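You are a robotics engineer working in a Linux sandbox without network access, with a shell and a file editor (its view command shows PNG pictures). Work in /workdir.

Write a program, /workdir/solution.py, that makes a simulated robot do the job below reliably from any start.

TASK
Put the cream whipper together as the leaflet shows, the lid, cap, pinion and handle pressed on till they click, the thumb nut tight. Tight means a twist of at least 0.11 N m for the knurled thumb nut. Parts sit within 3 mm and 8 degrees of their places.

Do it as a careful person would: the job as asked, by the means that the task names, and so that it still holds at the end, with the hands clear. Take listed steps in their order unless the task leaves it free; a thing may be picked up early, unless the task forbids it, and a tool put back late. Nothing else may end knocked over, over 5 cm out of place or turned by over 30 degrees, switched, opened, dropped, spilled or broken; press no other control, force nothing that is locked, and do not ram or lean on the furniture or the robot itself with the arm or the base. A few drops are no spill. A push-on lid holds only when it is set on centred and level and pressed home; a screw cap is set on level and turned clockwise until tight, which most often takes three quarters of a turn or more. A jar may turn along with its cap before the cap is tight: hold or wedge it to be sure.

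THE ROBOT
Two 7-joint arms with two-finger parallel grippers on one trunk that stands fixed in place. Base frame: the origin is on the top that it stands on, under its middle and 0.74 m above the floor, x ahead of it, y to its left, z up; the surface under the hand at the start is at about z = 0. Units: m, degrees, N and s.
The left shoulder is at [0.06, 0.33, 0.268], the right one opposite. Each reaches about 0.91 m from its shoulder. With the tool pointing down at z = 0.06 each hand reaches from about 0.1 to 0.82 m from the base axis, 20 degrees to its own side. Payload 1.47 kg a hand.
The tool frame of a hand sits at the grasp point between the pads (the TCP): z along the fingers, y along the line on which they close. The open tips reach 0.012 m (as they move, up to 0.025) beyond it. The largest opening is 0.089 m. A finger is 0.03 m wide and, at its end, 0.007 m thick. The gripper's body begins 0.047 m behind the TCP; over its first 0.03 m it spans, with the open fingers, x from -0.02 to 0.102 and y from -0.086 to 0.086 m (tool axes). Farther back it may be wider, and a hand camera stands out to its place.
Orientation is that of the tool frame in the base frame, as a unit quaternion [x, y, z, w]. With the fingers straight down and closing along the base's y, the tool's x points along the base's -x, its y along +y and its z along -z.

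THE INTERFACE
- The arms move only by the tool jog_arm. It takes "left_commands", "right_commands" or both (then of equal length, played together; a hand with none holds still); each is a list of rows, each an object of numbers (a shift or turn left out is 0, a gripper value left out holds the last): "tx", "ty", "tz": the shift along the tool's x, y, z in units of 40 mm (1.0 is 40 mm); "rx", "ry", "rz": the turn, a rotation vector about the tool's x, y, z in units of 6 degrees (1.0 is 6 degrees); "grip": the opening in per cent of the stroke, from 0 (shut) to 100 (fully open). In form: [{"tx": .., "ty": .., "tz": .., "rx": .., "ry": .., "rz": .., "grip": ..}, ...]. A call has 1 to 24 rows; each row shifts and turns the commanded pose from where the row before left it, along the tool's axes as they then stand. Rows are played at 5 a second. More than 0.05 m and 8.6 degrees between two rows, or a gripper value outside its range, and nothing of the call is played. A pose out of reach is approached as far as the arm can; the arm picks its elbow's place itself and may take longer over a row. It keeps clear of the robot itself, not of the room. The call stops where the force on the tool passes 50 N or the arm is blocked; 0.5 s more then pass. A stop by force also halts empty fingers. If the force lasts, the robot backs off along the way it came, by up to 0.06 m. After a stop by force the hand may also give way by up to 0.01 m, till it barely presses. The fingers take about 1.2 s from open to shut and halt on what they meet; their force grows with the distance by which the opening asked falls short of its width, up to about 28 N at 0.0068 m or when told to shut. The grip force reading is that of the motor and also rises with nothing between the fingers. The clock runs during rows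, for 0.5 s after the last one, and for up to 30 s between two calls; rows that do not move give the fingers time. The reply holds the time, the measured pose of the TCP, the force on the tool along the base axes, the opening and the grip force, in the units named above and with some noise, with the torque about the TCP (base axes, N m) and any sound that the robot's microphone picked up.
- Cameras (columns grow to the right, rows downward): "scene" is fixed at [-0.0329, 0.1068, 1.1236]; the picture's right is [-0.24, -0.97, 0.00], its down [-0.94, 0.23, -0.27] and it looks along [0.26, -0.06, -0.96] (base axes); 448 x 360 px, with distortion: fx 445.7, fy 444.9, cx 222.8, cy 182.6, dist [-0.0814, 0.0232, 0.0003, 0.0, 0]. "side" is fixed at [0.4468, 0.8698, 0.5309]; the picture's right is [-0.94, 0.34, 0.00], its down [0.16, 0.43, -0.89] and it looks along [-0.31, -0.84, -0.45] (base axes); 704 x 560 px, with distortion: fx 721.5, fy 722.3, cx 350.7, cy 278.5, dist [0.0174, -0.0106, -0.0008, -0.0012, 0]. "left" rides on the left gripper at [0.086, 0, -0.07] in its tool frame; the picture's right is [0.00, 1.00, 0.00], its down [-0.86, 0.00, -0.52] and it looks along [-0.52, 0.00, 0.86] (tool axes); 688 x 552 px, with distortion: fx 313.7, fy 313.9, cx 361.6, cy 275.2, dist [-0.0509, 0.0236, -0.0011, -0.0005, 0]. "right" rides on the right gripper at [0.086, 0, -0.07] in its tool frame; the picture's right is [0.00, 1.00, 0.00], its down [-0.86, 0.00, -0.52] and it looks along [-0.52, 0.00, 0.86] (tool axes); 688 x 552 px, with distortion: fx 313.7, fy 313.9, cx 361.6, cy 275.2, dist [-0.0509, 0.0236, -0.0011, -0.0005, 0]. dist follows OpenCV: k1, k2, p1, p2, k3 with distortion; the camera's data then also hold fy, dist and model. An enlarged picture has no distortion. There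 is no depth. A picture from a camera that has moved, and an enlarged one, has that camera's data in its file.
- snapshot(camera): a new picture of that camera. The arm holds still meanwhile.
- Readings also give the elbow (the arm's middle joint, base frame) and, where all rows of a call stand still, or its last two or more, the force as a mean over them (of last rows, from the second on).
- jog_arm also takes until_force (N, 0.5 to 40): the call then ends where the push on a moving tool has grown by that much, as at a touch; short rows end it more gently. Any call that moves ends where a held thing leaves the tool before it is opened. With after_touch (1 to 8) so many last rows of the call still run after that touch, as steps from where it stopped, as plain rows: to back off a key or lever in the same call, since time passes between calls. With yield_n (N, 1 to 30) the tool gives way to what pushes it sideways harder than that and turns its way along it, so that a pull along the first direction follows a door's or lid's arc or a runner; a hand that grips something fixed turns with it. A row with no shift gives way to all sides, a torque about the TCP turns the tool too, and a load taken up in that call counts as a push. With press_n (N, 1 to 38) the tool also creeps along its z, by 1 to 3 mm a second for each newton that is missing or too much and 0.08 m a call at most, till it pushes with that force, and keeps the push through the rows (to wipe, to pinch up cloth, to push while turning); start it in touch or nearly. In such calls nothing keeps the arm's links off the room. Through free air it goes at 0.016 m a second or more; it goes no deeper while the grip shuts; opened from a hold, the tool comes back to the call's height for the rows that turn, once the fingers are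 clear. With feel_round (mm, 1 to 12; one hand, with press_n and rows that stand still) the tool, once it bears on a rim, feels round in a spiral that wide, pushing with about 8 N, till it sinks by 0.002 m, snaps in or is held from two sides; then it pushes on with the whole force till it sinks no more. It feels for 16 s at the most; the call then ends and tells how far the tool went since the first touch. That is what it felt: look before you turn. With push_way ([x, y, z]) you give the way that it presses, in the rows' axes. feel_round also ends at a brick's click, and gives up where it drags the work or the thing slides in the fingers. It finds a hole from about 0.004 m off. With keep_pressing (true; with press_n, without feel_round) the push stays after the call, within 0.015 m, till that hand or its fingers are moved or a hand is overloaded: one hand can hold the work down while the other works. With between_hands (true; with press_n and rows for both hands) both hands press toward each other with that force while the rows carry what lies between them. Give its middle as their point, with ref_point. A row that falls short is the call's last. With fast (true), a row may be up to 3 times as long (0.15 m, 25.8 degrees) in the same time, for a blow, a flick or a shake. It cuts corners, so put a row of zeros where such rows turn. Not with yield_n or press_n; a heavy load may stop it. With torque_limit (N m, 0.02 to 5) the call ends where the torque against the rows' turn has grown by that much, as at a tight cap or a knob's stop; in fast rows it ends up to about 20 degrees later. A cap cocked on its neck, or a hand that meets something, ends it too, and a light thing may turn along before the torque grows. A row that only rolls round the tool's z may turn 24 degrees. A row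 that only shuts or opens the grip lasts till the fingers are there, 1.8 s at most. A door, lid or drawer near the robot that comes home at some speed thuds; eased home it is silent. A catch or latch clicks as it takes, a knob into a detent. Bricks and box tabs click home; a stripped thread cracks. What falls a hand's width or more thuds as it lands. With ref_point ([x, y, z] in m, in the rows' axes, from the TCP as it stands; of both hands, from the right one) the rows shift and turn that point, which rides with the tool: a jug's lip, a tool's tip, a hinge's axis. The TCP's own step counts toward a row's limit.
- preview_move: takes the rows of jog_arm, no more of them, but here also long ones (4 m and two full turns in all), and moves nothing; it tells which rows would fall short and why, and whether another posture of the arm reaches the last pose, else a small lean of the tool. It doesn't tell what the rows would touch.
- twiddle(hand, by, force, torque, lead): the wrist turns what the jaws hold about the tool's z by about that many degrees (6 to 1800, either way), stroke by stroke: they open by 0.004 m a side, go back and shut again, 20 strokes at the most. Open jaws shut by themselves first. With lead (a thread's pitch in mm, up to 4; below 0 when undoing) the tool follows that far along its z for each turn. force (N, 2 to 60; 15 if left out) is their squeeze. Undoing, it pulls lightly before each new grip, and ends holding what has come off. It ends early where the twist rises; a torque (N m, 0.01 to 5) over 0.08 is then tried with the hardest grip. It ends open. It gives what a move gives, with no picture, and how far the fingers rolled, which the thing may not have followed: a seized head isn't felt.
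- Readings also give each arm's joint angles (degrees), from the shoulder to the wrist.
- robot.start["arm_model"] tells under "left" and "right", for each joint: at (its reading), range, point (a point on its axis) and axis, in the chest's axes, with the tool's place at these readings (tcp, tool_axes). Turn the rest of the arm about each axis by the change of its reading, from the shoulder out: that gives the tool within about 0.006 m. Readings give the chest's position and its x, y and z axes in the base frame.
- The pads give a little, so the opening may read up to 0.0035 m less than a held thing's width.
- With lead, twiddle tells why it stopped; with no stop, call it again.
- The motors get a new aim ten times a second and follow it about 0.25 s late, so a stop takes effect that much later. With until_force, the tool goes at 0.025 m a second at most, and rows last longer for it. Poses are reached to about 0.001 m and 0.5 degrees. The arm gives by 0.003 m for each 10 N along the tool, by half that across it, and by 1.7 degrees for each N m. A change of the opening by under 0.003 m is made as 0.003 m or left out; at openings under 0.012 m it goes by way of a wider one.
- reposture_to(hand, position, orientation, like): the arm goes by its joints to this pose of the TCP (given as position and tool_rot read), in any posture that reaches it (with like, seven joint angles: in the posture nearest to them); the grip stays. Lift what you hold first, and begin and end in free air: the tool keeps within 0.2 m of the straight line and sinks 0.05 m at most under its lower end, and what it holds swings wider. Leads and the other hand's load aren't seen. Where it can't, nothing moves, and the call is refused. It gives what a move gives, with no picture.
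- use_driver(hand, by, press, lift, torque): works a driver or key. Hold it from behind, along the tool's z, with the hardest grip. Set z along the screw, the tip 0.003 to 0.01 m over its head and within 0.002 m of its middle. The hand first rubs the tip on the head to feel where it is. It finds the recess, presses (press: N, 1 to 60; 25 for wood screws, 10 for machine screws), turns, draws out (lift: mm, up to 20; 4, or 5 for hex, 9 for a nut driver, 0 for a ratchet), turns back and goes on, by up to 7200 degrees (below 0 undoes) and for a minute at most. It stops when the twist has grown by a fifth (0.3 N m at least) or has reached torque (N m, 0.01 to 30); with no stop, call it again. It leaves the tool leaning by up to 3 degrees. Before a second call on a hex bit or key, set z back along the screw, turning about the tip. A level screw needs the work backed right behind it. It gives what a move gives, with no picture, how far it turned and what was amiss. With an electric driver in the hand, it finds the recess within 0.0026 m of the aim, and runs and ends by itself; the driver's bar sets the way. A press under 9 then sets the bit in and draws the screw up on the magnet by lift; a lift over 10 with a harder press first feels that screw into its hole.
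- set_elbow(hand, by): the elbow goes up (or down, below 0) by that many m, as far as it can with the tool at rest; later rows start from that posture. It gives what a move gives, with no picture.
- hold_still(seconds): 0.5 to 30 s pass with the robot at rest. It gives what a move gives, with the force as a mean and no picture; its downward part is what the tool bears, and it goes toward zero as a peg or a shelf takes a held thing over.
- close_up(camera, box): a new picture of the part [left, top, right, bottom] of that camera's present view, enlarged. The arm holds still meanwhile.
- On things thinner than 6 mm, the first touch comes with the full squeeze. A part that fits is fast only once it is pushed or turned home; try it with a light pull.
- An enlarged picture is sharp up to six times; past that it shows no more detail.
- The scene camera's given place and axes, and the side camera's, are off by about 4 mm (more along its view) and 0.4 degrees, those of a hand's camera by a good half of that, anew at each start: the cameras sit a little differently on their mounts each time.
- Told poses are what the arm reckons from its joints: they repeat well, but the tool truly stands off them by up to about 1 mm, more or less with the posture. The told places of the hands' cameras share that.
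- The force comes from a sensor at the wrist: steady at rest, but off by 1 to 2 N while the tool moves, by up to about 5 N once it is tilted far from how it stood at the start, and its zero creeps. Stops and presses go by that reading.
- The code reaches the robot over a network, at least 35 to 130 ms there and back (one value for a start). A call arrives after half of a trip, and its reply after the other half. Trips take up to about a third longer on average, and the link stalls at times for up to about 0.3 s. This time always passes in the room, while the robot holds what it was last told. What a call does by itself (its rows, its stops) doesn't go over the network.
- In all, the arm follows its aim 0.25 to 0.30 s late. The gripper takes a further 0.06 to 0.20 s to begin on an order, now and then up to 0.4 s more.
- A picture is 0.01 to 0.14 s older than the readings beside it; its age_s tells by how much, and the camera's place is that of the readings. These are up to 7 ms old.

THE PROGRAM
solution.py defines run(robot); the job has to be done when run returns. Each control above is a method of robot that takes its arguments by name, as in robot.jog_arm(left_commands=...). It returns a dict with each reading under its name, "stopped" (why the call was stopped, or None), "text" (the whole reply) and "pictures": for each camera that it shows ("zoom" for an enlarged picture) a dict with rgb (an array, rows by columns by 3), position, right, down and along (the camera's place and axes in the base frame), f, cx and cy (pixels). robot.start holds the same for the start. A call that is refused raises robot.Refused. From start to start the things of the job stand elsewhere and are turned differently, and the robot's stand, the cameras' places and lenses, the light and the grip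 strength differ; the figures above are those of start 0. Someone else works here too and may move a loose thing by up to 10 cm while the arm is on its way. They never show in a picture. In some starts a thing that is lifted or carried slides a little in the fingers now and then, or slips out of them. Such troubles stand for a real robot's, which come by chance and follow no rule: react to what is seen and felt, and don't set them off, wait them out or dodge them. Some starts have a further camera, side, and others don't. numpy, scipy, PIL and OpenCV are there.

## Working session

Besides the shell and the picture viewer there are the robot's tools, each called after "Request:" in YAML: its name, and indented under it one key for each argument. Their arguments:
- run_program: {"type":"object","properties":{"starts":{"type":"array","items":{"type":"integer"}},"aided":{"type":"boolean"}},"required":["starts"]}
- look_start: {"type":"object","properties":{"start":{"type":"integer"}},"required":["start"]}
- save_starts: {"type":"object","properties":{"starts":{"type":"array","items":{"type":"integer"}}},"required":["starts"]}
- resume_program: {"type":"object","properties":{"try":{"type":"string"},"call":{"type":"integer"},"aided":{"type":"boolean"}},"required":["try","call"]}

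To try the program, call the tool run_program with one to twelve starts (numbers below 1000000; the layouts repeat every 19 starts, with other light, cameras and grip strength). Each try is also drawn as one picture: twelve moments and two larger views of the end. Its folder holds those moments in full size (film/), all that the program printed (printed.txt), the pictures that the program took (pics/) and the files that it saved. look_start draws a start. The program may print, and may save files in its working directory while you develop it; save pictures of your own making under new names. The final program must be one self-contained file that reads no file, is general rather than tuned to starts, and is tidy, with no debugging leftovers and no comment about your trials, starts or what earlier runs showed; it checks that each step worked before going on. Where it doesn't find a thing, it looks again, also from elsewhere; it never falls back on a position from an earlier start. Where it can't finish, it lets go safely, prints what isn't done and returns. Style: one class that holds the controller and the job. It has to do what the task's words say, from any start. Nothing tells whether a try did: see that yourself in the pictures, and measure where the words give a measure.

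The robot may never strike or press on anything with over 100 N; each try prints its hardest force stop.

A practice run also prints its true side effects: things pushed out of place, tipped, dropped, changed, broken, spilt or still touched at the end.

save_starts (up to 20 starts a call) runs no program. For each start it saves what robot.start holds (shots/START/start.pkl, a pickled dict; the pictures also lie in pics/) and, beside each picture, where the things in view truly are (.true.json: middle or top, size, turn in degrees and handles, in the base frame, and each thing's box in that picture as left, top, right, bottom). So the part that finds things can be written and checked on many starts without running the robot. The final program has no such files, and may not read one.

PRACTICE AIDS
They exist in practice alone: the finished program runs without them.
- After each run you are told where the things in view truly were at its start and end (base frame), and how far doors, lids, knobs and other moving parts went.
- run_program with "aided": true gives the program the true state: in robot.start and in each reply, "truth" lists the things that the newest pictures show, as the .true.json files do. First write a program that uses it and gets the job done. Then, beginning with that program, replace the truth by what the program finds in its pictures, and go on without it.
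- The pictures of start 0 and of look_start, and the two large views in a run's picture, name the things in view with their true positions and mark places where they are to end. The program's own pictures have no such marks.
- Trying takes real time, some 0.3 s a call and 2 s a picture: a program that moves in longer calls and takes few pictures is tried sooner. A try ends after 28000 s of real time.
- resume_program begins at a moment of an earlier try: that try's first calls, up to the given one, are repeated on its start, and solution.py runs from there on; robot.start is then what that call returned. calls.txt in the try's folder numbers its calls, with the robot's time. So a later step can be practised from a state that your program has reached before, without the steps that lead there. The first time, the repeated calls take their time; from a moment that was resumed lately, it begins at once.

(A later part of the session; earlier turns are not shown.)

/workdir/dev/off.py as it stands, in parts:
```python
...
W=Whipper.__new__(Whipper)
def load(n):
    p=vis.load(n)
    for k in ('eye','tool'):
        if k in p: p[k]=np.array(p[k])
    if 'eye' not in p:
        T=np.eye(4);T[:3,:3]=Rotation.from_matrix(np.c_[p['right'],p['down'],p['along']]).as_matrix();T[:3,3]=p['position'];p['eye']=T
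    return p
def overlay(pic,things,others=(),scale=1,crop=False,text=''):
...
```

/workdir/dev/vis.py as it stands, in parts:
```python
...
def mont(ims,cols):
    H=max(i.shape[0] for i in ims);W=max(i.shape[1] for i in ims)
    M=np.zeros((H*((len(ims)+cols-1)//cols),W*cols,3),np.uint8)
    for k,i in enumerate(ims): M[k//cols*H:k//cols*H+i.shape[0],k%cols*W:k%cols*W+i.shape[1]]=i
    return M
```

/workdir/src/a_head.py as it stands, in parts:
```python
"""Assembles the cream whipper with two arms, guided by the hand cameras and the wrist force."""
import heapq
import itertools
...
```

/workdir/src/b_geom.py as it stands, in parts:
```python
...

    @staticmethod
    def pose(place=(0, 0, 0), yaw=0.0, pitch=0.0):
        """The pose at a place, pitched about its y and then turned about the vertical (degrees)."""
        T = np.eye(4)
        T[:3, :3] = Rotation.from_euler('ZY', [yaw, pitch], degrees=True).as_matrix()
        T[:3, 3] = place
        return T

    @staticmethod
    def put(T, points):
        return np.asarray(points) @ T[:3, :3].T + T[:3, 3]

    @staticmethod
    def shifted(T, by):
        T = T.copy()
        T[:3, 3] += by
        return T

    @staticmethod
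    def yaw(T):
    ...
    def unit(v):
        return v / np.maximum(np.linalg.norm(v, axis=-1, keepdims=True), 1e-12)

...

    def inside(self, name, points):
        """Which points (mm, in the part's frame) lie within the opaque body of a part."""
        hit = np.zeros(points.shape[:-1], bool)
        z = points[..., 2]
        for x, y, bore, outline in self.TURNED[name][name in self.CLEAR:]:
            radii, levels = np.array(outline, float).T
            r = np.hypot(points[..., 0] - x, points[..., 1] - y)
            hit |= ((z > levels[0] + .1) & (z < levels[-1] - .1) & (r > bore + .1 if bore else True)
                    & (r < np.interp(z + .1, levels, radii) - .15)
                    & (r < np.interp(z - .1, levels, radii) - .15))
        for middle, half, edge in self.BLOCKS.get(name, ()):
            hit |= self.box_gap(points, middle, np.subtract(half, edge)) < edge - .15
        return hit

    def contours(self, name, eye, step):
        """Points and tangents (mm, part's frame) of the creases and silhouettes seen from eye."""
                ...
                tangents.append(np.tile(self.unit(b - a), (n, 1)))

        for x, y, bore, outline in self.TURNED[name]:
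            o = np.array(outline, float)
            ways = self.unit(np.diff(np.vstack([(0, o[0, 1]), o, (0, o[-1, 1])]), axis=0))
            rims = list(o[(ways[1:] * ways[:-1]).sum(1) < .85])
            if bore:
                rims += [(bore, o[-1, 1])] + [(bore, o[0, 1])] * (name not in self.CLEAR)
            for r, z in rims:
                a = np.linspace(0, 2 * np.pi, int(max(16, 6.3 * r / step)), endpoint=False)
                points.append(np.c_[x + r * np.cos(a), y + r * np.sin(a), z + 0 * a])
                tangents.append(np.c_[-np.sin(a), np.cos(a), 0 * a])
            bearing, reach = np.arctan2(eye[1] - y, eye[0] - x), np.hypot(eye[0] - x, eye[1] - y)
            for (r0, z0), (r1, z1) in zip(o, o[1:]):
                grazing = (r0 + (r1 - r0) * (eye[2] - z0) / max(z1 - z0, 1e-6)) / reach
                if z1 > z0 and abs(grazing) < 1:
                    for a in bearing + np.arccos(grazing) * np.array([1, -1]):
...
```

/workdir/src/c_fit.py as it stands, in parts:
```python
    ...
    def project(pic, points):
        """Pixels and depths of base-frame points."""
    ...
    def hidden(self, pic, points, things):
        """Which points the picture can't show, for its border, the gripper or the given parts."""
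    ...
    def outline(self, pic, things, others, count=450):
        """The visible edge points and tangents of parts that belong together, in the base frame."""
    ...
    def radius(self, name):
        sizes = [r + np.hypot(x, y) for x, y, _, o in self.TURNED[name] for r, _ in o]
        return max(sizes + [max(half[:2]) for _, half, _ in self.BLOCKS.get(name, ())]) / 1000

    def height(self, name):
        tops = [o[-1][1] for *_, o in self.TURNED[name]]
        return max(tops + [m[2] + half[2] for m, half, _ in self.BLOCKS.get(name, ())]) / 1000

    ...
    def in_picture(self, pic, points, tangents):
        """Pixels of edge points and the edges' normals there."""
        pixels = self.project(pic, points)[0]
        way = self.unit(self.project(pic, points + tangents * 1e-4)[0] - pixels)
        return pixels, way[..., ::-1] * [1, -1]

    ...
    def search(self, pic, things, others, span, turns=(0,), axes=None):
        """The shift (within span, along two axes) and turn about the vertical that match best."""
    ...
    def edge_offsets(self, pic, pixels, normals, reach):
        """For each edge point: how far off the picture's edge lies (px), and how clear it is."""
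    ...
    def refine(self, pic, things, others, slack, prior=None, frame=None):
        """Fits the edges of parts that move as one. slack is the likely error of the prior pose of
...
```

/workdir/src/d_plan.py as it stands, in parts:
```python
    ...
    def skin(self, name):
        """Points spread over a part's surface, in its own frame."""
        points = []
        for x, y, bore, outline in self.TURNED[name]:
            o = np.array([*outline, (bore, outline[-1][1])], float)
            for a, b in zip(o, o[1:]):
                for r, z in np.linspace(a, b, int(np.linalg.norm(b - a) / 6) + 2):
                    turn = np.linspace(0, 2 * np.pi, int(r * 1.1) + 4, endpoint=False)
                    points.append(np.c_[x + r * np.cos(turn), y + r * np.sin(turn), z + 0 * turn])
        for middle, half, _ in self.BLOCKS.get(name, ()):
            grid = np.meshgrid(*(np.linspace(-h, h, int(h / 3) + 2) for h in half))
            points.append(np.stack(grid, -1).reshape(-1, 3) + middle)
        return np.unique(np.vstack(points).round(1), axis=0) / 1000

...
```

View /workdir/v/a.png

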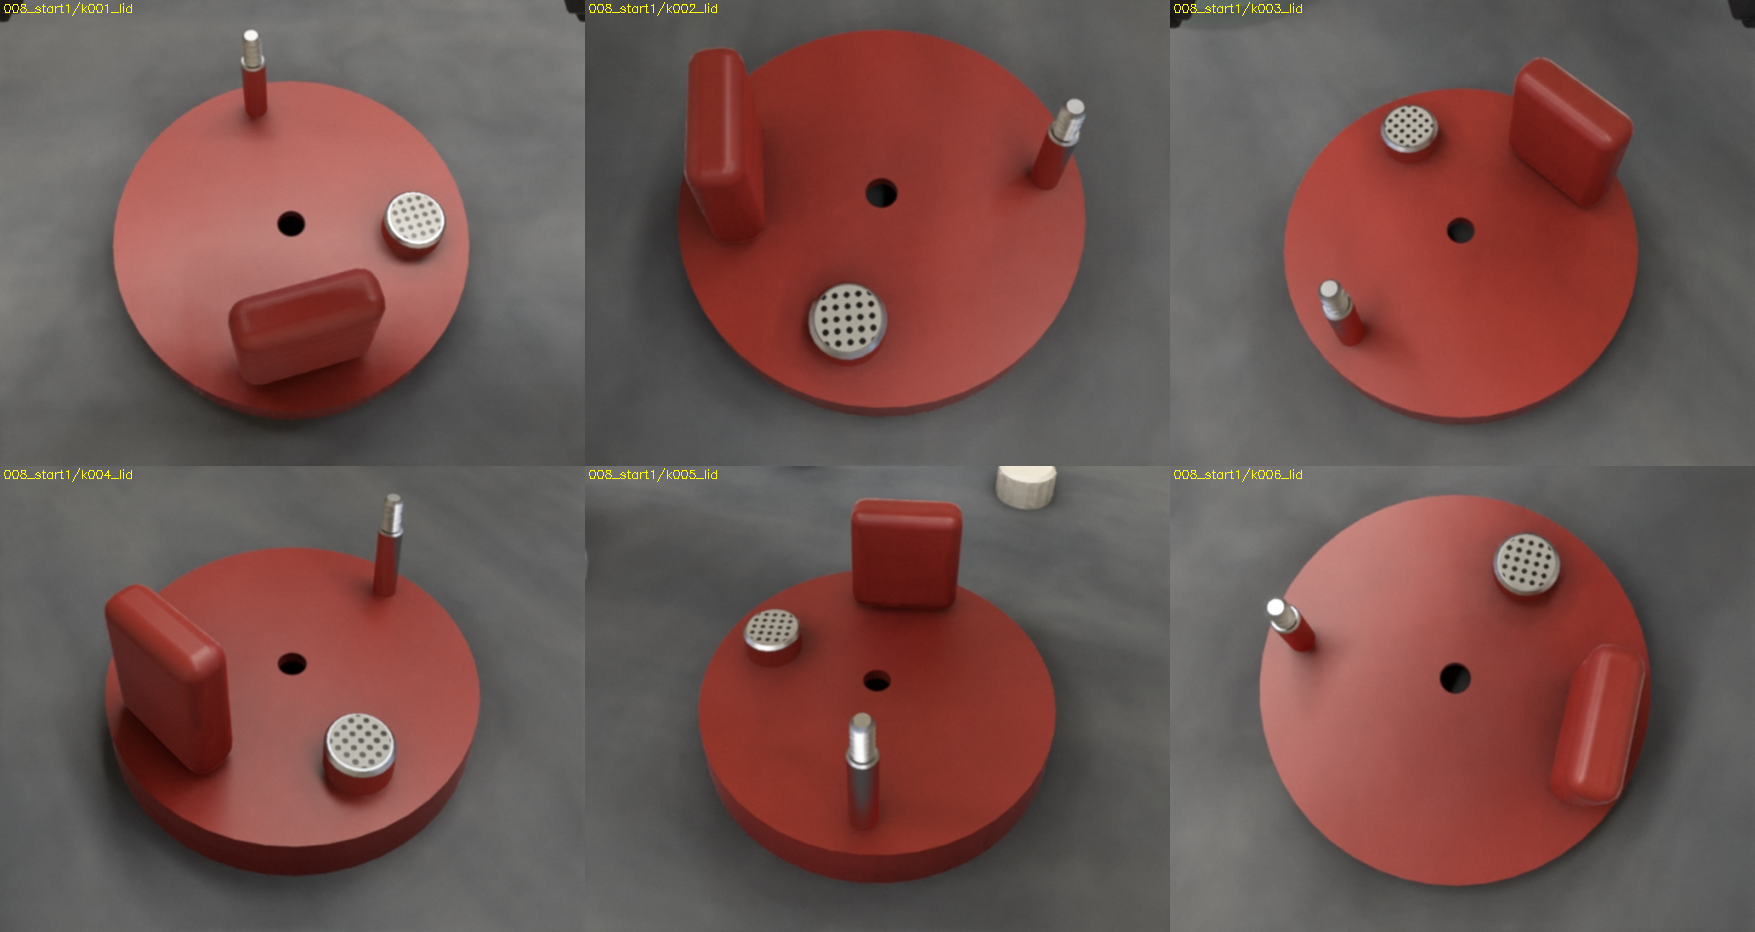

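```bash
cd /workdir && cat > dev/ba.py <<'EOF'
from off import *
import copy
def tables(d):
    g=lambda k:d[k]
    T={
     'jar':[(0,0,d['j_bore'],[(d['j_rb'],0),(d['j_r'],d['j_z1']),(d['j_r'],d['j_z2']),(d['j_r3'],d['j_z3']),(d['j_rn'],d['j_z3']),(d['j_rn'],d['j_h'])]),
            (0,0,0,[(d['j_pr'],d['j_pz0']),(d['j_pr'],d['j_pz1']),(d['j_pin'],d['j_pz1']),(d['j_pin'],d['j_pt']-1.2),(d['j_pin']-1.2,d['j_pt'])])],
     'dasher':[(0,0,0,[(d['d_r'],0),(d['d_r'],d['d_z']-1.5),(d['d_r2'],d['d_z']),(d['d_s'],d['d_z']),(d['d_s'],d['d_h']-1.2),(d['d_s2'],d['d_h'])])],
     'ring':[(0,0,d['r_in'],[(d['r_out'],0),(d['r_out'],d['r_h'])])],
     'lid':[(0,0,d['l_hole'],[(d['l_r'],0),(d['l_r'],d['l_h'])]),
            (d['l_sx'],d['l_sy'],0,[(d['l_sr'],d['l_h']),(d['l_sr'],d['l_sz']-1.3),(d['l_sr2'],d['l_sz'])]),
            (d['l_px'],0,0,[(d['l_pr'],d['l_h']),(d['l_pr'],d['l_pz']),(d['l_tr'],d['l_pz']+.5),(d['l_tr'],d['l_tz']-.8),(d['l_tr2'],d['l_tz'])])],
     'cap':[(0,0,0,[(d['c_r'],0),(d['c_r'],d['c_z']),(d['c_r2'],d['c_h'])])],
     'pinion':[(0,0,0,[(d['p_r'],0),(d['p_r'],d['p_z']),(d['p_r2'],d['p_z']),(d['p_r2'],d['p_h']-1),(d['p_r3'],d['p_h'])])],
     'spacer':[(0,0,d['s_in'],[(d['s_r'],0),(d['s_r'],d['s_h'])])],
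     'wheel':[(0,0,d['w_in'],[(d['w_r'],0),(d['w_r'],d['w_z']),(d['w_hub'],d['w_z']),(d['w_hub'],d['w_h'])]),
              (d['w_px'],0,0,[(d['w_pr'],d['w_z']),(d['w_pr'],d['w_pz']-1),(d['w_pr2'],d['w_pz'])])],
     'nut':[(0,0,d['n_in'],[(d['n_c'],0),(d['n_c'],d['n_z']),(d['n_r'],d['n_z']),(d['n_r'],d['n_h'])])],
     'handle':[(0,0,0,[(d['h_r0'],0),(d['h_r1'],d['h_z1']),(d['h_r2'],d['h_z2']),(d['h_r3'],d['h_z3']),(d['h_r4'],d['h_z4']),(d['h_r5'],d['h_h'])])]}
    B={'dasher':[((0,0,d['d_bz']),(d['d_bl'],d['d_bt'],d['d_bh']),d['d_be']),((0,0,d['d_bz']),(d['d_bt'],d['d_bl'],d['d_bh']),d['d_be'])],
       'lid':[((d['l_fx'],0,d['l_fz']),(d['l_ft'],d['l_fw'],d['l_fh']),d['l_fe'])]}
    return T,B
D=dict(j_bore=44.5,j_rb=55,j_r=58,j_z1=3,j_z2=89,j_r3=54.5,j_z3=92.5,j_rn=48,j_h=109,j_pr=13,j_pz0=5.5,j_pz1=8,j_pin=3,j_pt=26.5,
 d_r=9,d_z=95,d_r2=7,d_s=4,d_h=123,d_s2=2.8,d_bz=27.5,d_bl=38,d_bt=2.5,d_bh=27.5,d_be=2,r_in=49.5,r_out=57,r_h=8,
 l_hole=4.5,l_r=56,l_h=14,l_sx=-10,l_sy=-37,l_sr=10,l_sz=24,l_sr2=8.5,l_px=44,l_pr=4,l_pz=41,l_tr=3,l_tz=55.5,l_tr2=2.2,l_fx=-41,l_fz=35,l_ft=6.5,l_fw=19,l_fh=21,l_fe=4,
 c_r=13.2,c_z=15,c_r2=11.2,c_h=17,p_r=10,p_z=16,p_r2=7,p_h=28,p_r3=6,s_in=4.4,s_r=9.5,s_h=9.3,
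 w_in=4.3,w_r=33,w_z=7,w_hub=9.5,w_h=17,w_px=26,w_pr=3,w_pz=24,w_pr2=2,n_in=3.3,n_c=7,n_z=4,n_r=12.4,n_h=16,
 h_r0=7.5,h_r1=7,h_z1=17,h_r2=10,h_z2=37,h_r3=10,h_z3=44,h_r4=7.5,h_z4=49,h_r5=4,h_h=51)
import os
state={}
if os.path.exists('/tmp/ba.pkl'): state=pickle.load(open('/tmp/ba.pkl','rb'))
def se(v):
    T=np.eye(4);T[:3,:3]=Rotation.from_rotvec(np.radians(v[3:])).as_matrix();T[:3,3]=np.array(v[:3])/1e3;return T
def setup(d): W.TURNED,W.BLOCKS=tables(d)
views=[]
for f in sorted(glob.glob('runs/008_start1/k0*.png')):
    p=load(f); p['n']=f.split('_')[-1][:-4]; p['eye0']=p['eye'].copy(); p['id']=f[-20:]; views.append(p)
def solve(names,X,fixed=(),rounds=(8,6,5,4,3,3,3),freecam=True):
    vs=[(i,p) for i,p in enumerate(views) if p['n'] in names]
    for reach in rounds:
        keys=[];H={}
        blocks=[]
        for i,p in vs:
            n=p['n']
            def model(X,step):
                setup(X)
                eye=W.shifted(p['eye0']@se([X['cam%d'%k] for k in range(6)]),np.array([X['v%d_%d'%(i,k)] for k in range(3)])/1e3)
                T=P0[n]@se([X['%s%d'%(n,k)] for k in range(6)])
                e=W.put(np.linalg.inv(T),eye[:3,3])*1e3
                pts,t=W.contours(n,e,step)
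                return eye,T,W.put(T,pts/1e3),t@T[:3,:3].T
            step=max(.4,W.radius(n)*18)+.00123
            eye,T,pts,t=model(X,step); p['eye']=eye;p['T']=T
            seen=~W.hidden(p,pts,[(n,T)])
            q,nr=W.in_picture(p,pts[seen],t[seen]); off,cl=W.edge_offsets(p,q,nr,reach)
            ks=['cam%d'%k for k in range(6) if freecam]+['v%d_%d'%(i,k) for k in range(3)]+['%s%d'%(n,k) for k in range(6)]+[k for k in D if k[0]==n[0] and k not in fixed]
            J=[]
            for k in ks:
                Y=dict(X);Y[k]+=1e-4
                e2,_,p2,_=model(Y,step)
                if len(p2)!=len(pts): J.append(np.zeros(len(q)));continue
                J.append(((W.project(dict(p,eye=e2),p2[seen])[0]-q)*nr).sum(1)/1e-4)
            J=np.array(J).T; J[np.abs(J)>300]=0
            blocks.append((ks,J,off,cl))
        keys=sorted({k for b in blocks for k in b[0]}); ix={k:i for i,k in enumerate(keys)}
        def sig(k):
            if k.startswith('cam'): return 3 if int(k[3])<3 else .4
            if k[0]=='v': return .4
            if k in D: return 2
            n,j=k[:-1],int(k[-1])
            if n in('pinion','handle'): return [3,3,3,10,10,.01][j]
            return [5,5,.001,.001,.001,5 if n in('lid','wheel','dasher') else .001][j]
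        S=np.array([sig(k) for k in keys]); x0=np.array([X[k]-D.get(k,0) for k in keys]); dx=np.zeros(len(keys))
        for _ in range(4):
            A=np.diag(1/S**2);b=-x0/S**2
            for ks,J,off,cl in blocks:
                j=[ix[k] for k in ks]; m=off-J@dx[j]; w=cl/(1+(m/(reach/3))**2)**2*.5
                A[np.ix_(j,j)]+=J.T*w@J; b[j]+=J.T*w@off
            dx=np.linalg.solve(A,b)
        for k,v in zip(keys,dx): X[k]+=v
    sd=np.sqrt(np.diag(np.linalg.inv(A)))
    print('cam',np.array([X['cam%d'%k] for k in range(6)]))
    for n in names:
        print(n,np.array([X['%s%d'%(n,k)] for k in range(6)]),' '.join('%s=%.2f(%.2f)'%(k,X[k],sd[ix[k]]) for k in D if k[0]==n[0] and k in ix))
        print('   views',np.array([[X['v%d_%d'%(i,k)] for k in range(3)] for i,p in vs if p['n']==n]).round(1).tolist())
    setup(X)
    return vs
P0={}
X=dict(D)
for k in range(6): X['cam%d'%k]=0
for i,p in enumerate(views):
    for k in range(3): X['v%d_%d'%(i,k)]=0
    for k in range(6): X['%s%d'%(p['n'],k)]=0
    P0.setdefault(p['n'],np.array(p['guess']))
def show(vs,out='v/a.png',cols=4,scale=.65):
    cv2.imwrite(out,vis.mont([overlay(p,[(p['n'],p['T'])],scale=scale,text=p['id']) for i,p in vs],cols))
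EOF
cat > dev/t.py <<'EOF'
from ba import *
vs=solve(['lid','ring'],X,fixed=('l_r',),rounds=(14,12,8,6,5,4,3,3,3))
pickle.dump(X,open('/tmp/X.pkl','wb'))
show(vs[:6]+vs[9:15])
EOF
time python3 dev/t.py
```

```text
cam [ 1.52 -1.25 -0.81 -0.09 -0.19  0.11]
lid [-0.59 -0.18 -0.    0.   -0.    0.26] l_hole=4.27(0.03) l_h=13.49(0.07) l_sx=-11.98(0.03) l_sy=-36.00(0.03) l_sr=9.45(0.03) l_sz=21.18(0.09) l_sr2=9.56(0.02) l_px=45.96(0.02) l_pr=3.90(0.02) l_pz=39.52(0.12) l_tr=2.82(0.03) l_tz=52.50(0.10) l_tr2=2.09(0.03) l_fx=-39.06(0.02) l_fz=34.46(0.09) l_ft=7.09(0.04) l_fw=22.65(0.07) l_fh=17.94(0.14) l_fe=2.18(0.23)
   views [[-0.1, -0.1, 0.2], [0.0, -0.2, 0.1], [0.2, 0.2, 0.2], [-0.0, -0.4, 0.2], [0.2, -0.4, 0.4], [-0.1, 0.2, 0.1], [-0.2, 0.4, -0.0], [0.1, -0.1, -0.1], [-0.0, 0.3, 0.2]]
ring [-0.71 -0.15  0.    0.    0.   -0.  ] r_in=48.74(0.04) r_out=57.44(0.04) r_h=5.04(0.03)
   views [[0.4, -0.0, -0.3], [-0.2, 0.1, -0.4], [-0.0, -0.3, 0.1], [0.2, -0.1, -0.4], [-0.0, 0.4, -0.4], [-0.3, -0.1, -0.3], [0.5, 0.1, 0.2], [-0.4, 0.2, -0.1], [-0.1, -0.3, 0.2]]
real	0m8.253s
user	0m9.049s
sys	0m0.301s
```

View /workdir/v/a.png

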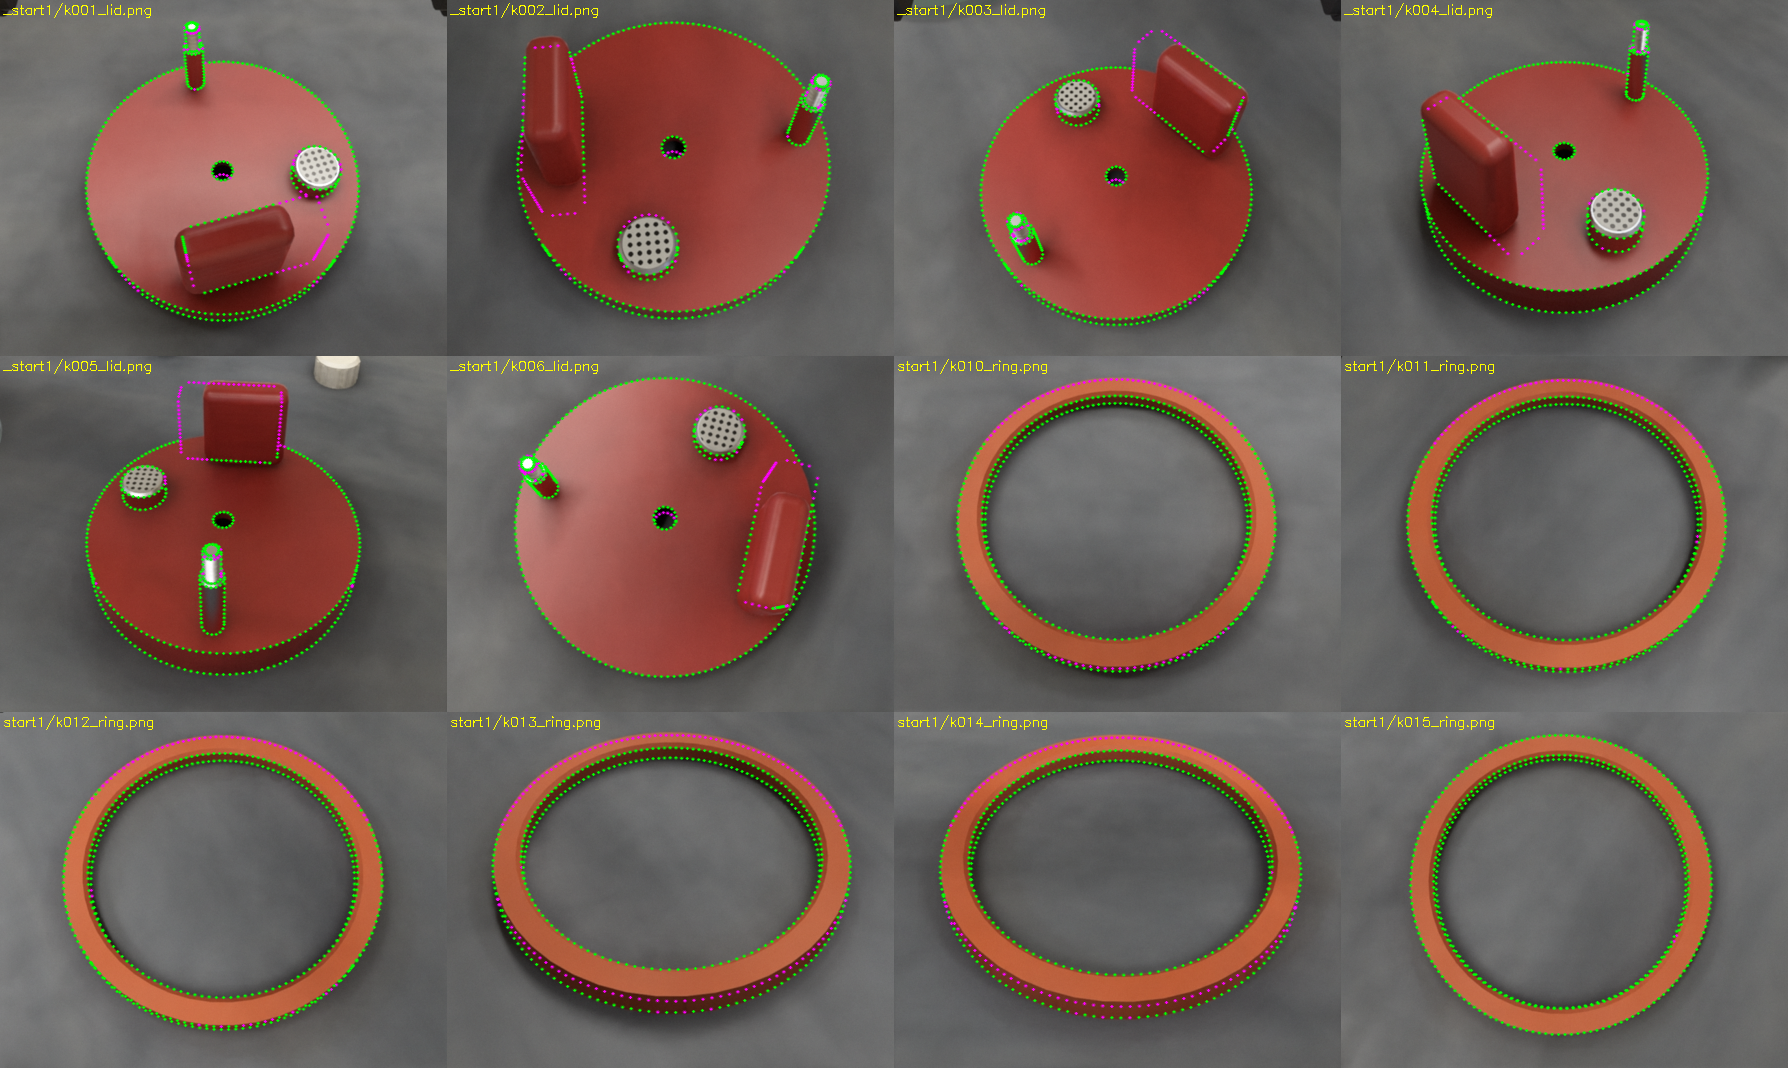

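```bash
cd /workdir && python3 - <<'EOF'
import re
s=open('src/b_geom.py').read()
a=s.index("    def inside(self"); b=s.index("        for middle, half, edge in self.BLOCKS.get(name, ()):\n            hit")
s=s[:a]+'''    @staticmethod
    @functools.lru_cache(None)
    def section(profile):
        """The inside of a profile as a mask, by tenths of a mm of radius and height."""
        corners = np.array(profile) * 10
        corners[corners[:, 0] == 0, 0] = -9
        mask = np.zeros(corners.max(0).astype(int)[::-1] + 4, np.uint8)
        cv2.fillPoly(mask, [(corners * 16).round().astype(np.int32)], 1, shift=4)
        mask[0] = 0
        return cv2.erode(mask, np.ones((5, 5))).T > 0

    def inside(self, name, points):
        """Which points (mm, in the part's frame) lie within the opaque body of a part."""
        hit = np.zeros(points.shape[:-1], bool)
        for x, y, profile in self.TURNED[name][name in self.CLEAR:]:
            mask = self.section(profile)
            at = np.hypot(points[..., 0] - x, points[..., 1] - y), points[..., 2]
            hit |= mask[tuple(np.clip(v * 10 + .5, 0, n - 1).astype(int) for v, n in zip(at, mask.shape))]
'''+s[b:]
a=s.index("        for x, y, bore, outline in self.TURNED[name]:\n            o = np.array(outline, float)\n            ways"); b=s.index("            for r, z in rims:")
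s=s[:a]+'''        for x, y, profile in self.TURNED[name]:
            o = np.array(profile, float)
            ways = self.unit(o - np.roll(o, 1, 0))
            rims = o[((ways * np.roll(ways, -1, 0)).sum(1) < .85) & (o[:, 0] > 0)]
'''+s[b:]
open('src/b_geom.py','w').write(s)
s=open('src/c_fit.py').read()
s=s.replace("for x, y, _, o in self.TURNED[name] for r, _ in o]","for x, y, profile in self.TURNED[name] for r, _ in profile]")
s=s.replace("tops = [o[-1][1] for *_, o in self.TURNED[name]]","tops = [z for *_, profile in self.TURNED[name] for _, z in profile]")
open('src/c_fit.py','w').write(s)
s=open('src/d_plan.py').read()
s=s.replace("""        for x, y, bore, outline in self.TURNED[name]:
            o = np.array([*outline, (bore, outline[-1][1])], float)
""","""        for x, y, profile in self.TURNED[name]:
            o = np.array(profile, float)
""")
open('src/d_plan.py','w').write(s)
s=open('src/a_head.py').read()
s=s.replace("import heapq","import functools\nimport heapq")
open('src/a_head.py','w').write(s)

s=open('dev/ba.py').read()
a=s.index("def tables(d)"); b=s.index("import os")
s=s[:a]+'''SPEC={
 'jar':["0,0,((j_rb,0),(j_r,j_z1),(j_r,j_z2),(j_r3,j_z3),(j_rn,j_z3),(j_rn,j_h),(j_bore,j_h),(j_bore,j_zi))",
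        "0,0,((0,j_pz0),(j_pr,j_pz0),(j_pr,j_pz1),(j_pin,j_pz1),(j_pin,j_pt-1.2),(j_pin-1.2,j_pt),(0,j_pt))"],
 'dasher':["0,0,((0,0),(d_r,0),(d_r,d_z0),(d_r2,d_z),(d_s,d_z),(d_s,d_z2),(d_s2,d_h),(0,d_h))"],
 'ring':["0,0,((r_in,0),(r_out,0),(r_out,r_h),(r_in2,r_h),(r_in,r_z))"],
 'lid':["0,0,((l_r-3,0),(l_r,0),(l_r,l_h),(l_hole,l_h),(l_hole,l_h-3),(l_r-3,l_h-3))",
        "l_sx,l_sy,((0,l_h),(l_sr,l_h),(l_sr,l_sz0),(l_sr2,l_sz),(0,l_sz))",
        "l_px,0,((0,l_h),(l_pr,l_h),(l_pr,l_pz),(l_tr,l_pz2),(l_tr,l_tz-.8),(l_tr2,l_tz),(0,l_tz))"],
 'cap':["0,0,((0,0),(c_r,0),(c_r,c_z),(c_r2,c_h),(0,c_h))"],
 'pinion':["0,0,((0,0),(p_r,0),(p_r,p_z),(p_r2,p_z),(p_r2,p_z2),(p_r3,p_h),(0,p_h))"],
 'spacer':["0,0,((s_in,0),(s_r,0),(s_r,s_h),(s_in2,s_h),(s_in,s_z))"],
 'wheel':["0,0,((w_in,0),(w_r,0),(w_r,w_z),(w_hub,w_z),(w_hub,w_h),(w_in,w_h))",
          "w_px,0,((0,w_z),(w_pr,w_z),(w_pr,w_pz-1),(w_pr2,w_pz),(0,w_pz))"],
 'nut':["0,0,((n_in,0),(n_c,0),(n_c,n_z),(n_r,n_z),(n_r,n_h),(n_in,n_h))"],
 'handle':["0,0,((0,0),(h_r0,0),(h_r1,h_z1),(h_r2,h_z2),(h_r3,h_z3),(h_r4,h_z4),(h_r5,h_h),(0,h_h))"]}
BSPEC={'dasher':["(0,0,d_bz),(d_bl,d_bt,d_bh),d_be","(0,0,d_bz),(d_bt,d_bl,d_bh),d_be"],'lid':["(l_fx,l_fy,l_fz),(l_ft,l_fw,l_fh),l_fe"]}
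import functools
@functools.lru_cache(None)
def comp(e): return compile(e,'x','eval')
def tables(d):
    return [{n:[eval(comp(e),{},d) for e in v] for n,v in S.items()} for S in (SPEC,BSPEC)]
D=dict(j_bore=44.5,j_rb=55,j_r=58,j_z1=3,j_z2=89,j_r3=54.5,j_z3=92.5,j_rn=48,j_h=109,j_zi=92,j_pr=13,j_pz0=5.5,j_pz1=8,j_pin=3,j_pt=26.5,
 d_r=9,d_z0=93.5,d_z=95,d_r2=7,d_s=4,d_h=123,d_z2=121.8,d_s2=2.8,d_bz=27.5,d_bl=38,d_bt=2.5,d_bh=27.5,d_be=2,r_in=48.7,r_out=57,r_h=8,r_in2=50.5,r_z=5,
 l_hole=4.3,l_r=56,l_h=13.5,l_sx=-12,l_sy=-36,l_sr=9.5,l_sz0=21.2,l_sz=22.5,l_sr2=8.3,l_px=46,l_pr=4,l_pz=39.5,l_pz2=40.2,l_tr=2.9,l_tz=52.5,l_tr2=2.2,l_fx=-39,l_fy=7,l_fz=34.5,l_ft=7,l_fw=18,l_fh=21,l_fe=4,
 c_r=13.2,c_z=15,c_r2=11.2,c_h=17,p_r=10,p_z=16,p_z2=27,p_r2=7,p_h=28,p_r3=6,s_in=4.4,s_in2=5.4,s_z=8,s_r=9.5,s_h=9.3,
 w_in=4.3,w_r=33,w_z=7,w_hub=9.5,w_h=17,w_px=26,w_pr=3,w_pz=24,w_pr2=2,n_in=3.3,n_c=7,n_z=4,n_r=12.4,n_h=16,
 h_r0=7.5,h_r1=7,h_z1=17,h_r2=10,h_z2=37,h_r3=10,h_z3=44,h_r4=7.5,h_z4=49,h_r5=4,h_h=51)
'''+s[b:]
open('dev/ba.py','w').write(s)
EOF
time python3 dev/t.py
```

```text
Traceback (most recent call last):
  File "/workdir/dev/t.py", line 2, in <module>
    vs=solve(['lid','ring'],X,fixed=('l_r',),rounds=(14,12,8,6,5,4,3,3,3))
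  File "/workdir/dev/ba.py", line 53, in solve
    step=max(.4,W.radius(n)*18)+.00123
                ~~~~~~~~^^^
  File "/tmp/whip.py", line 245, in radius
    sizes = [r + np.hypot(x, y) for x, y, profile in self.TURNED[name] for r, _ in profile]
                                    ^^^^^^^^^^^^^
ValueError: too many values to unpack (expected 3)

real	0m0.789s
user	0m0.913s
sys	0m0.056s
```

View /workdir/v/a.png

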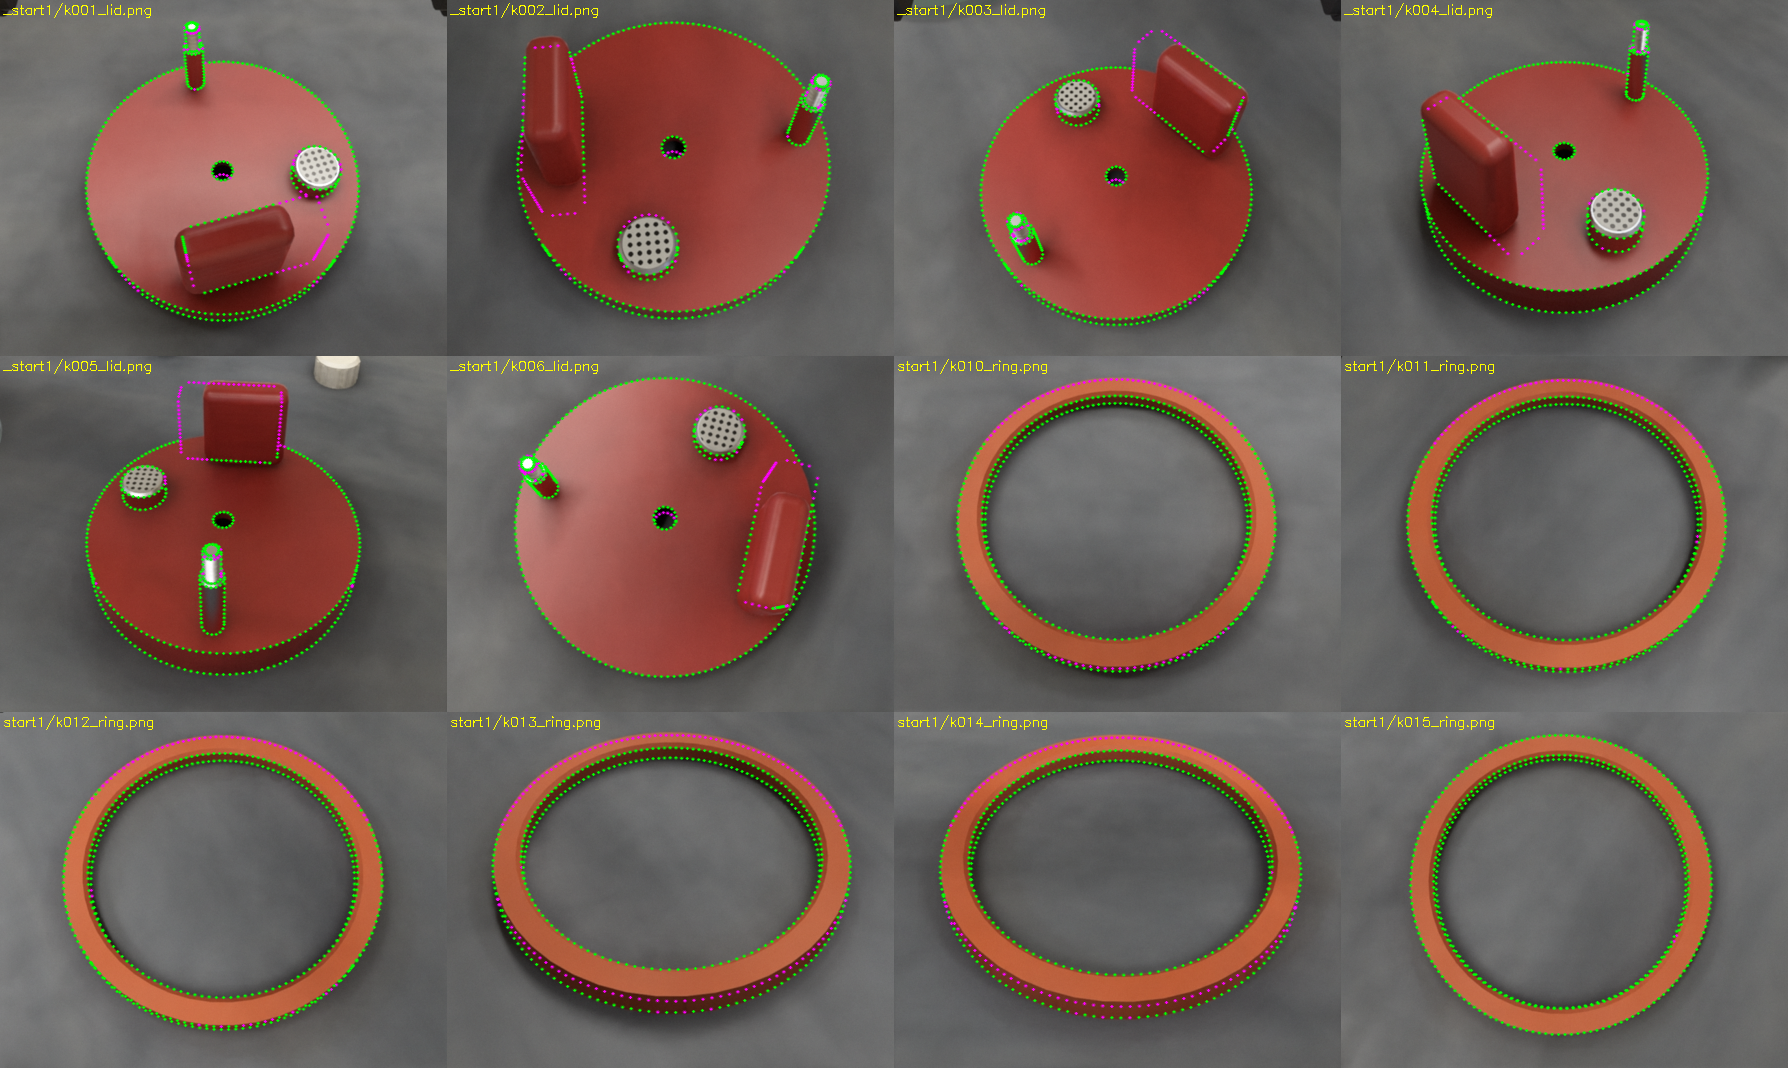

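```bash
cd /workdir && echo "setup(X)" >> dev/ba.py && cat > dev/t.py <<'EOF'
from ba import *
vs=solve(['lid','ring'],X,fixed=('l_r',),rounds=(14,12,8,6,5,4,3,3,3))
pickle.dump(X,open('/tmp/X.pkl','wb'))
show(vs[:6]+vs[12:14],scale=.6)
EOF
time python3 dev/t.py
```

```text
cam [ 1.43 -1.13 -0.83 -0.07 -0.17  0.12]
lid [-0.59 -0.18 -0.    0.   -0.    0.26] l_hole=4.27(0.02) l_h=13.53(0.07) l_sx=-11.98(0.03) l_sy=-36.00(0.02) l_sr=9.51(0.02) l_sz0=21.12(0.09) l_sz=21.23(0.09) l_sr2=9.56(0.02) l_px=45.96(0.02) l_pr=3.90(0.02) l_pz=39.53(0.12) l_pz2=36.17(0.37) l_tr=2.86(0.03) l_tz=52.57(0.10) l_tr2=2.09(0.03) l_fx=-39.05(0.02) l_fy=6.98(0.04) l_fz=34.20(0.09) l_ft=7.10(0.03) l_fw=18.78(0.04) l_fh=20.56(0.09) l_fe=5.16(0.16)
   views [[-0.1, -0.2, 0.3], [-0.0, -0.2, 0.0], [0.1, 0.2, 0.3], [0.0, -0.3, 0.2], [0.2, -0.4, 0.4], [-0.1, 0.2, 0.1], [-0.2, 0.4, -0.0], [0.0, -0.1, -0.1], [-0.0, 0.3, 0.2]]
ring [-0.71 -0.14  0.    0.    0.    0.  ] r_in=48.77(0.04) r_out=57.23(0.04) r_h=6.49(0.03) r_in2=50.32(0.04) r_z=4.89(0.03)
   views [[0.4, -0.0, -0.3], [-0.2, -0.0, -0.6], [-0.0, -0.3, -0.0], [0.3, 0.0, -0.4], [-0.2, 0.4, -0.4], [-0.3, -0.1, -0.1], [0.2, 0.1, 0.3], [-0.3, 0.0, -0.1], [0.0, -0.1, 0.2]]
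real	0m9.659s
user	0m10.663s
sys	0m0.176s
```

```bash
cd /workdir && cat > dev/t.py <<'EOF'
from ba import *
X0=pickle.load(open('/tmp/X.pkl','rb'))
for k in X0:
    if k.startswith('cam'): X[k]=X0[k]
cam=se([X['cam%d'%k] for k in range(6)])
for n in ('pinion','handle'):
    p=[p for p in views if p['n']==n][0]; p['eye']=p['eye0']@cam
    T=W.search(p,[(n,P0[n])],[],.004,range(0,360,5))@P0[n]
    P0[n],q=W.refine(p,[(n,T)],[],[3,3,1,.1,.1,5]); print(q)
vs=solve(['jar','dasher','wheel','cap','nut','spacer','pinion','handle'],X,freecam=False,rounds=(12,10,8,6,5,4,3,3,3))
pickle.dump((X,P0),open('/tmp/X2.pkl','wb'))
f=lambda *ns:[v for v in vs if v[1]['n'] in ns]
show(f('jar','dasher'),'v/a.png',4,.7)
show(f('wheel')[:4]+f('cap')[:4]+f('nut')[:4],'v/b.png',4,.7)
show(f('spacer')[:4]+f('pinion')[:4]+f('handle')[:4],'v/c.png',4,.7)
EOF
time python3 dev/t.py
```

```text
0.46951957176814313
0.5328937427338991
cam [ 1.43 -1.13 -0.83 -0.07 -0.17  0.12]
jar [ 0.13 -1.27  0.    0.    0.    0.  ] j_bore=44.17(0.03) j_rb=58.05(0.04) j_r=58.31(0.04) j_z1=2.87(1.60) j_z2=89.12(0.09) j_r3=55.30(0.04) j_z3=92.14(0.08) j_rn=48.19(0.03) j_h=107.30(0.09) j_zi=92.00(2.00) j_pr=12.78(0.02) j_pz0=6.41(0.14) j_pz1=6.43(0.14) j_pin=2.95(0.04) j_pt=24.33(0.21)
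   views [[0.4, -0.2, -0.1], [-0.4, 0.1, -0.3], [-0.1, -0.3, -0.2], [0.5, 0.7, -0.5], [-0.5, -0.5, -0.2], [0.1, 0.1, 0.2]]
dasher [-0.24  0.69 -0.    0.   -0.   -0.11] d_r=9.01(0.01) d_z0=92.92(0.11) d_z=94.90(0.12) d_r2=6.93(0.03) d_s=3.96(0.01) d_h=123.13(0.12) d_z2=121.46(0.12) d_s2=2.51(0.03) d_bz=28.01(0.12) d_bl=37.95(0.04) d_bt=2.55(0.02) d_bh=28.14(0.06) d_be=2.28(0.07)
   views [[-0.2, -0.3, 0.4], [-0.1, -0.4, 0.2], [0.1, 0.3, -0.2], [-0.3, -0.1, 0.7], [0.6, 0.3, 0.3], [-0.1, 0.3, -0.4]]
wheel [ 0.14  1.    0.    0.   -0.   -0.32] w_in=4.36(0.02) w_r=35.60(0.03) w_z=0.07(0.03) w_hub=9.79(0.01) w_h=10.52(0.04) w_px=27.75(0.03) w_pr=3.09(0.01) w_pz=17.49(0.06) w_pr2=2.11(0.03)
   views [[2.1, -0.5, -1.3], [-1.9, 0.9, -1.4], [-2.2, -1.5, -1.4], [1.6, 2.5, -2.3], [0.3, -1.3, -0.0]]
cap [-0.75 -1.04 -0.    0.   -0.   -0.  ] c_r=13.45(0.01) c_z=15.04(0.03) c_r2=11.42(0.01) c_h=17.04(0.03)
   views [[-0.4, -0.1, 0.6], [0.2, -0.1, -0.1], [0.3, 0.2, 0.6], [-0.7, -0.6, 0.4], [0.7, 0.0, 0.3], [-0.1, 0.5, 0.0]]
nut [ 0.58 -0.96 -0.    0.    0.    0.  ] n_in=3.23(0.01) n_c=7.00(2.00) n_z=3.76(0.24) n_r=12.58(0.02) n_h=14.82(0.23)
   views [[0.1, 0.2, -0.1], [-0.0, 0.1, 0.4], [-0.0, -0.1, 0.2], [-0.3, 0.0, -0.2], [0.1, -0.3, -0.1], [0.1, 0.2, -0.2]]
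spacer [-0.85 -1.02 -0.    0.    0.   -0.  ] s_in=4.30(0.01) s_in2=5.33(0.01) s_z=7.89(0.04) s_r=9.49(0.01) s_h=8.87(0.03)
   views [[-0.4, 0.3, 0.1], [0.0, -0.3, 0.1], [0.1, 0.3, 0.3], [-0.3, -0.5, 0.4], [0.4, -0.0, 0.4], [0.2, 0.2, 0.0]]
pinion [ 1.62 -0.23  0.71  0.25 -0.09 -0.  ] p_r=9.78(0.02) p_z=16.11(0.03) p_z2=27.12(0.05) p_r2=7.50(0.02) p_h=28.09(0.05) p_r3=6.42(0.02)
   views [[-0.3, 0.3, 0.1], [0.1, -0.1, 0.2], [-0.1, -0.1, 0.1], [-0.1, 0.4, 0.1], [0.4, -0.5, -0.3], [0.1, 0.0, -0.2]]
handle [-0.52 -0.08  0.01  0.16 -0.05  0.  ] h_r0=7.49(0.02) h_r1=7.59(0.02) h_z1=18.10(0.16) h_r2=10.24(0.02) h_z2=36.03(0.13) h_r3=9.34(0.03) h_z3=46.63(0.15) h_r4=7.88(0.13) h_z4=48.66(0.12) h_r5=3.82(1.80) h_h=50.62(0.87)
   views [[-0.2, 0.2, 0.3], [-0.1, -0.3, -0.1], [-0.0, 0.1, -0.2], [0.3, 0.3, 0.2], [0.0, -0.4, -0.1], [0.1, 0.3, -0.0]]
real	0m13.612s
user	0m14.406s
sys	0m0.419s
```

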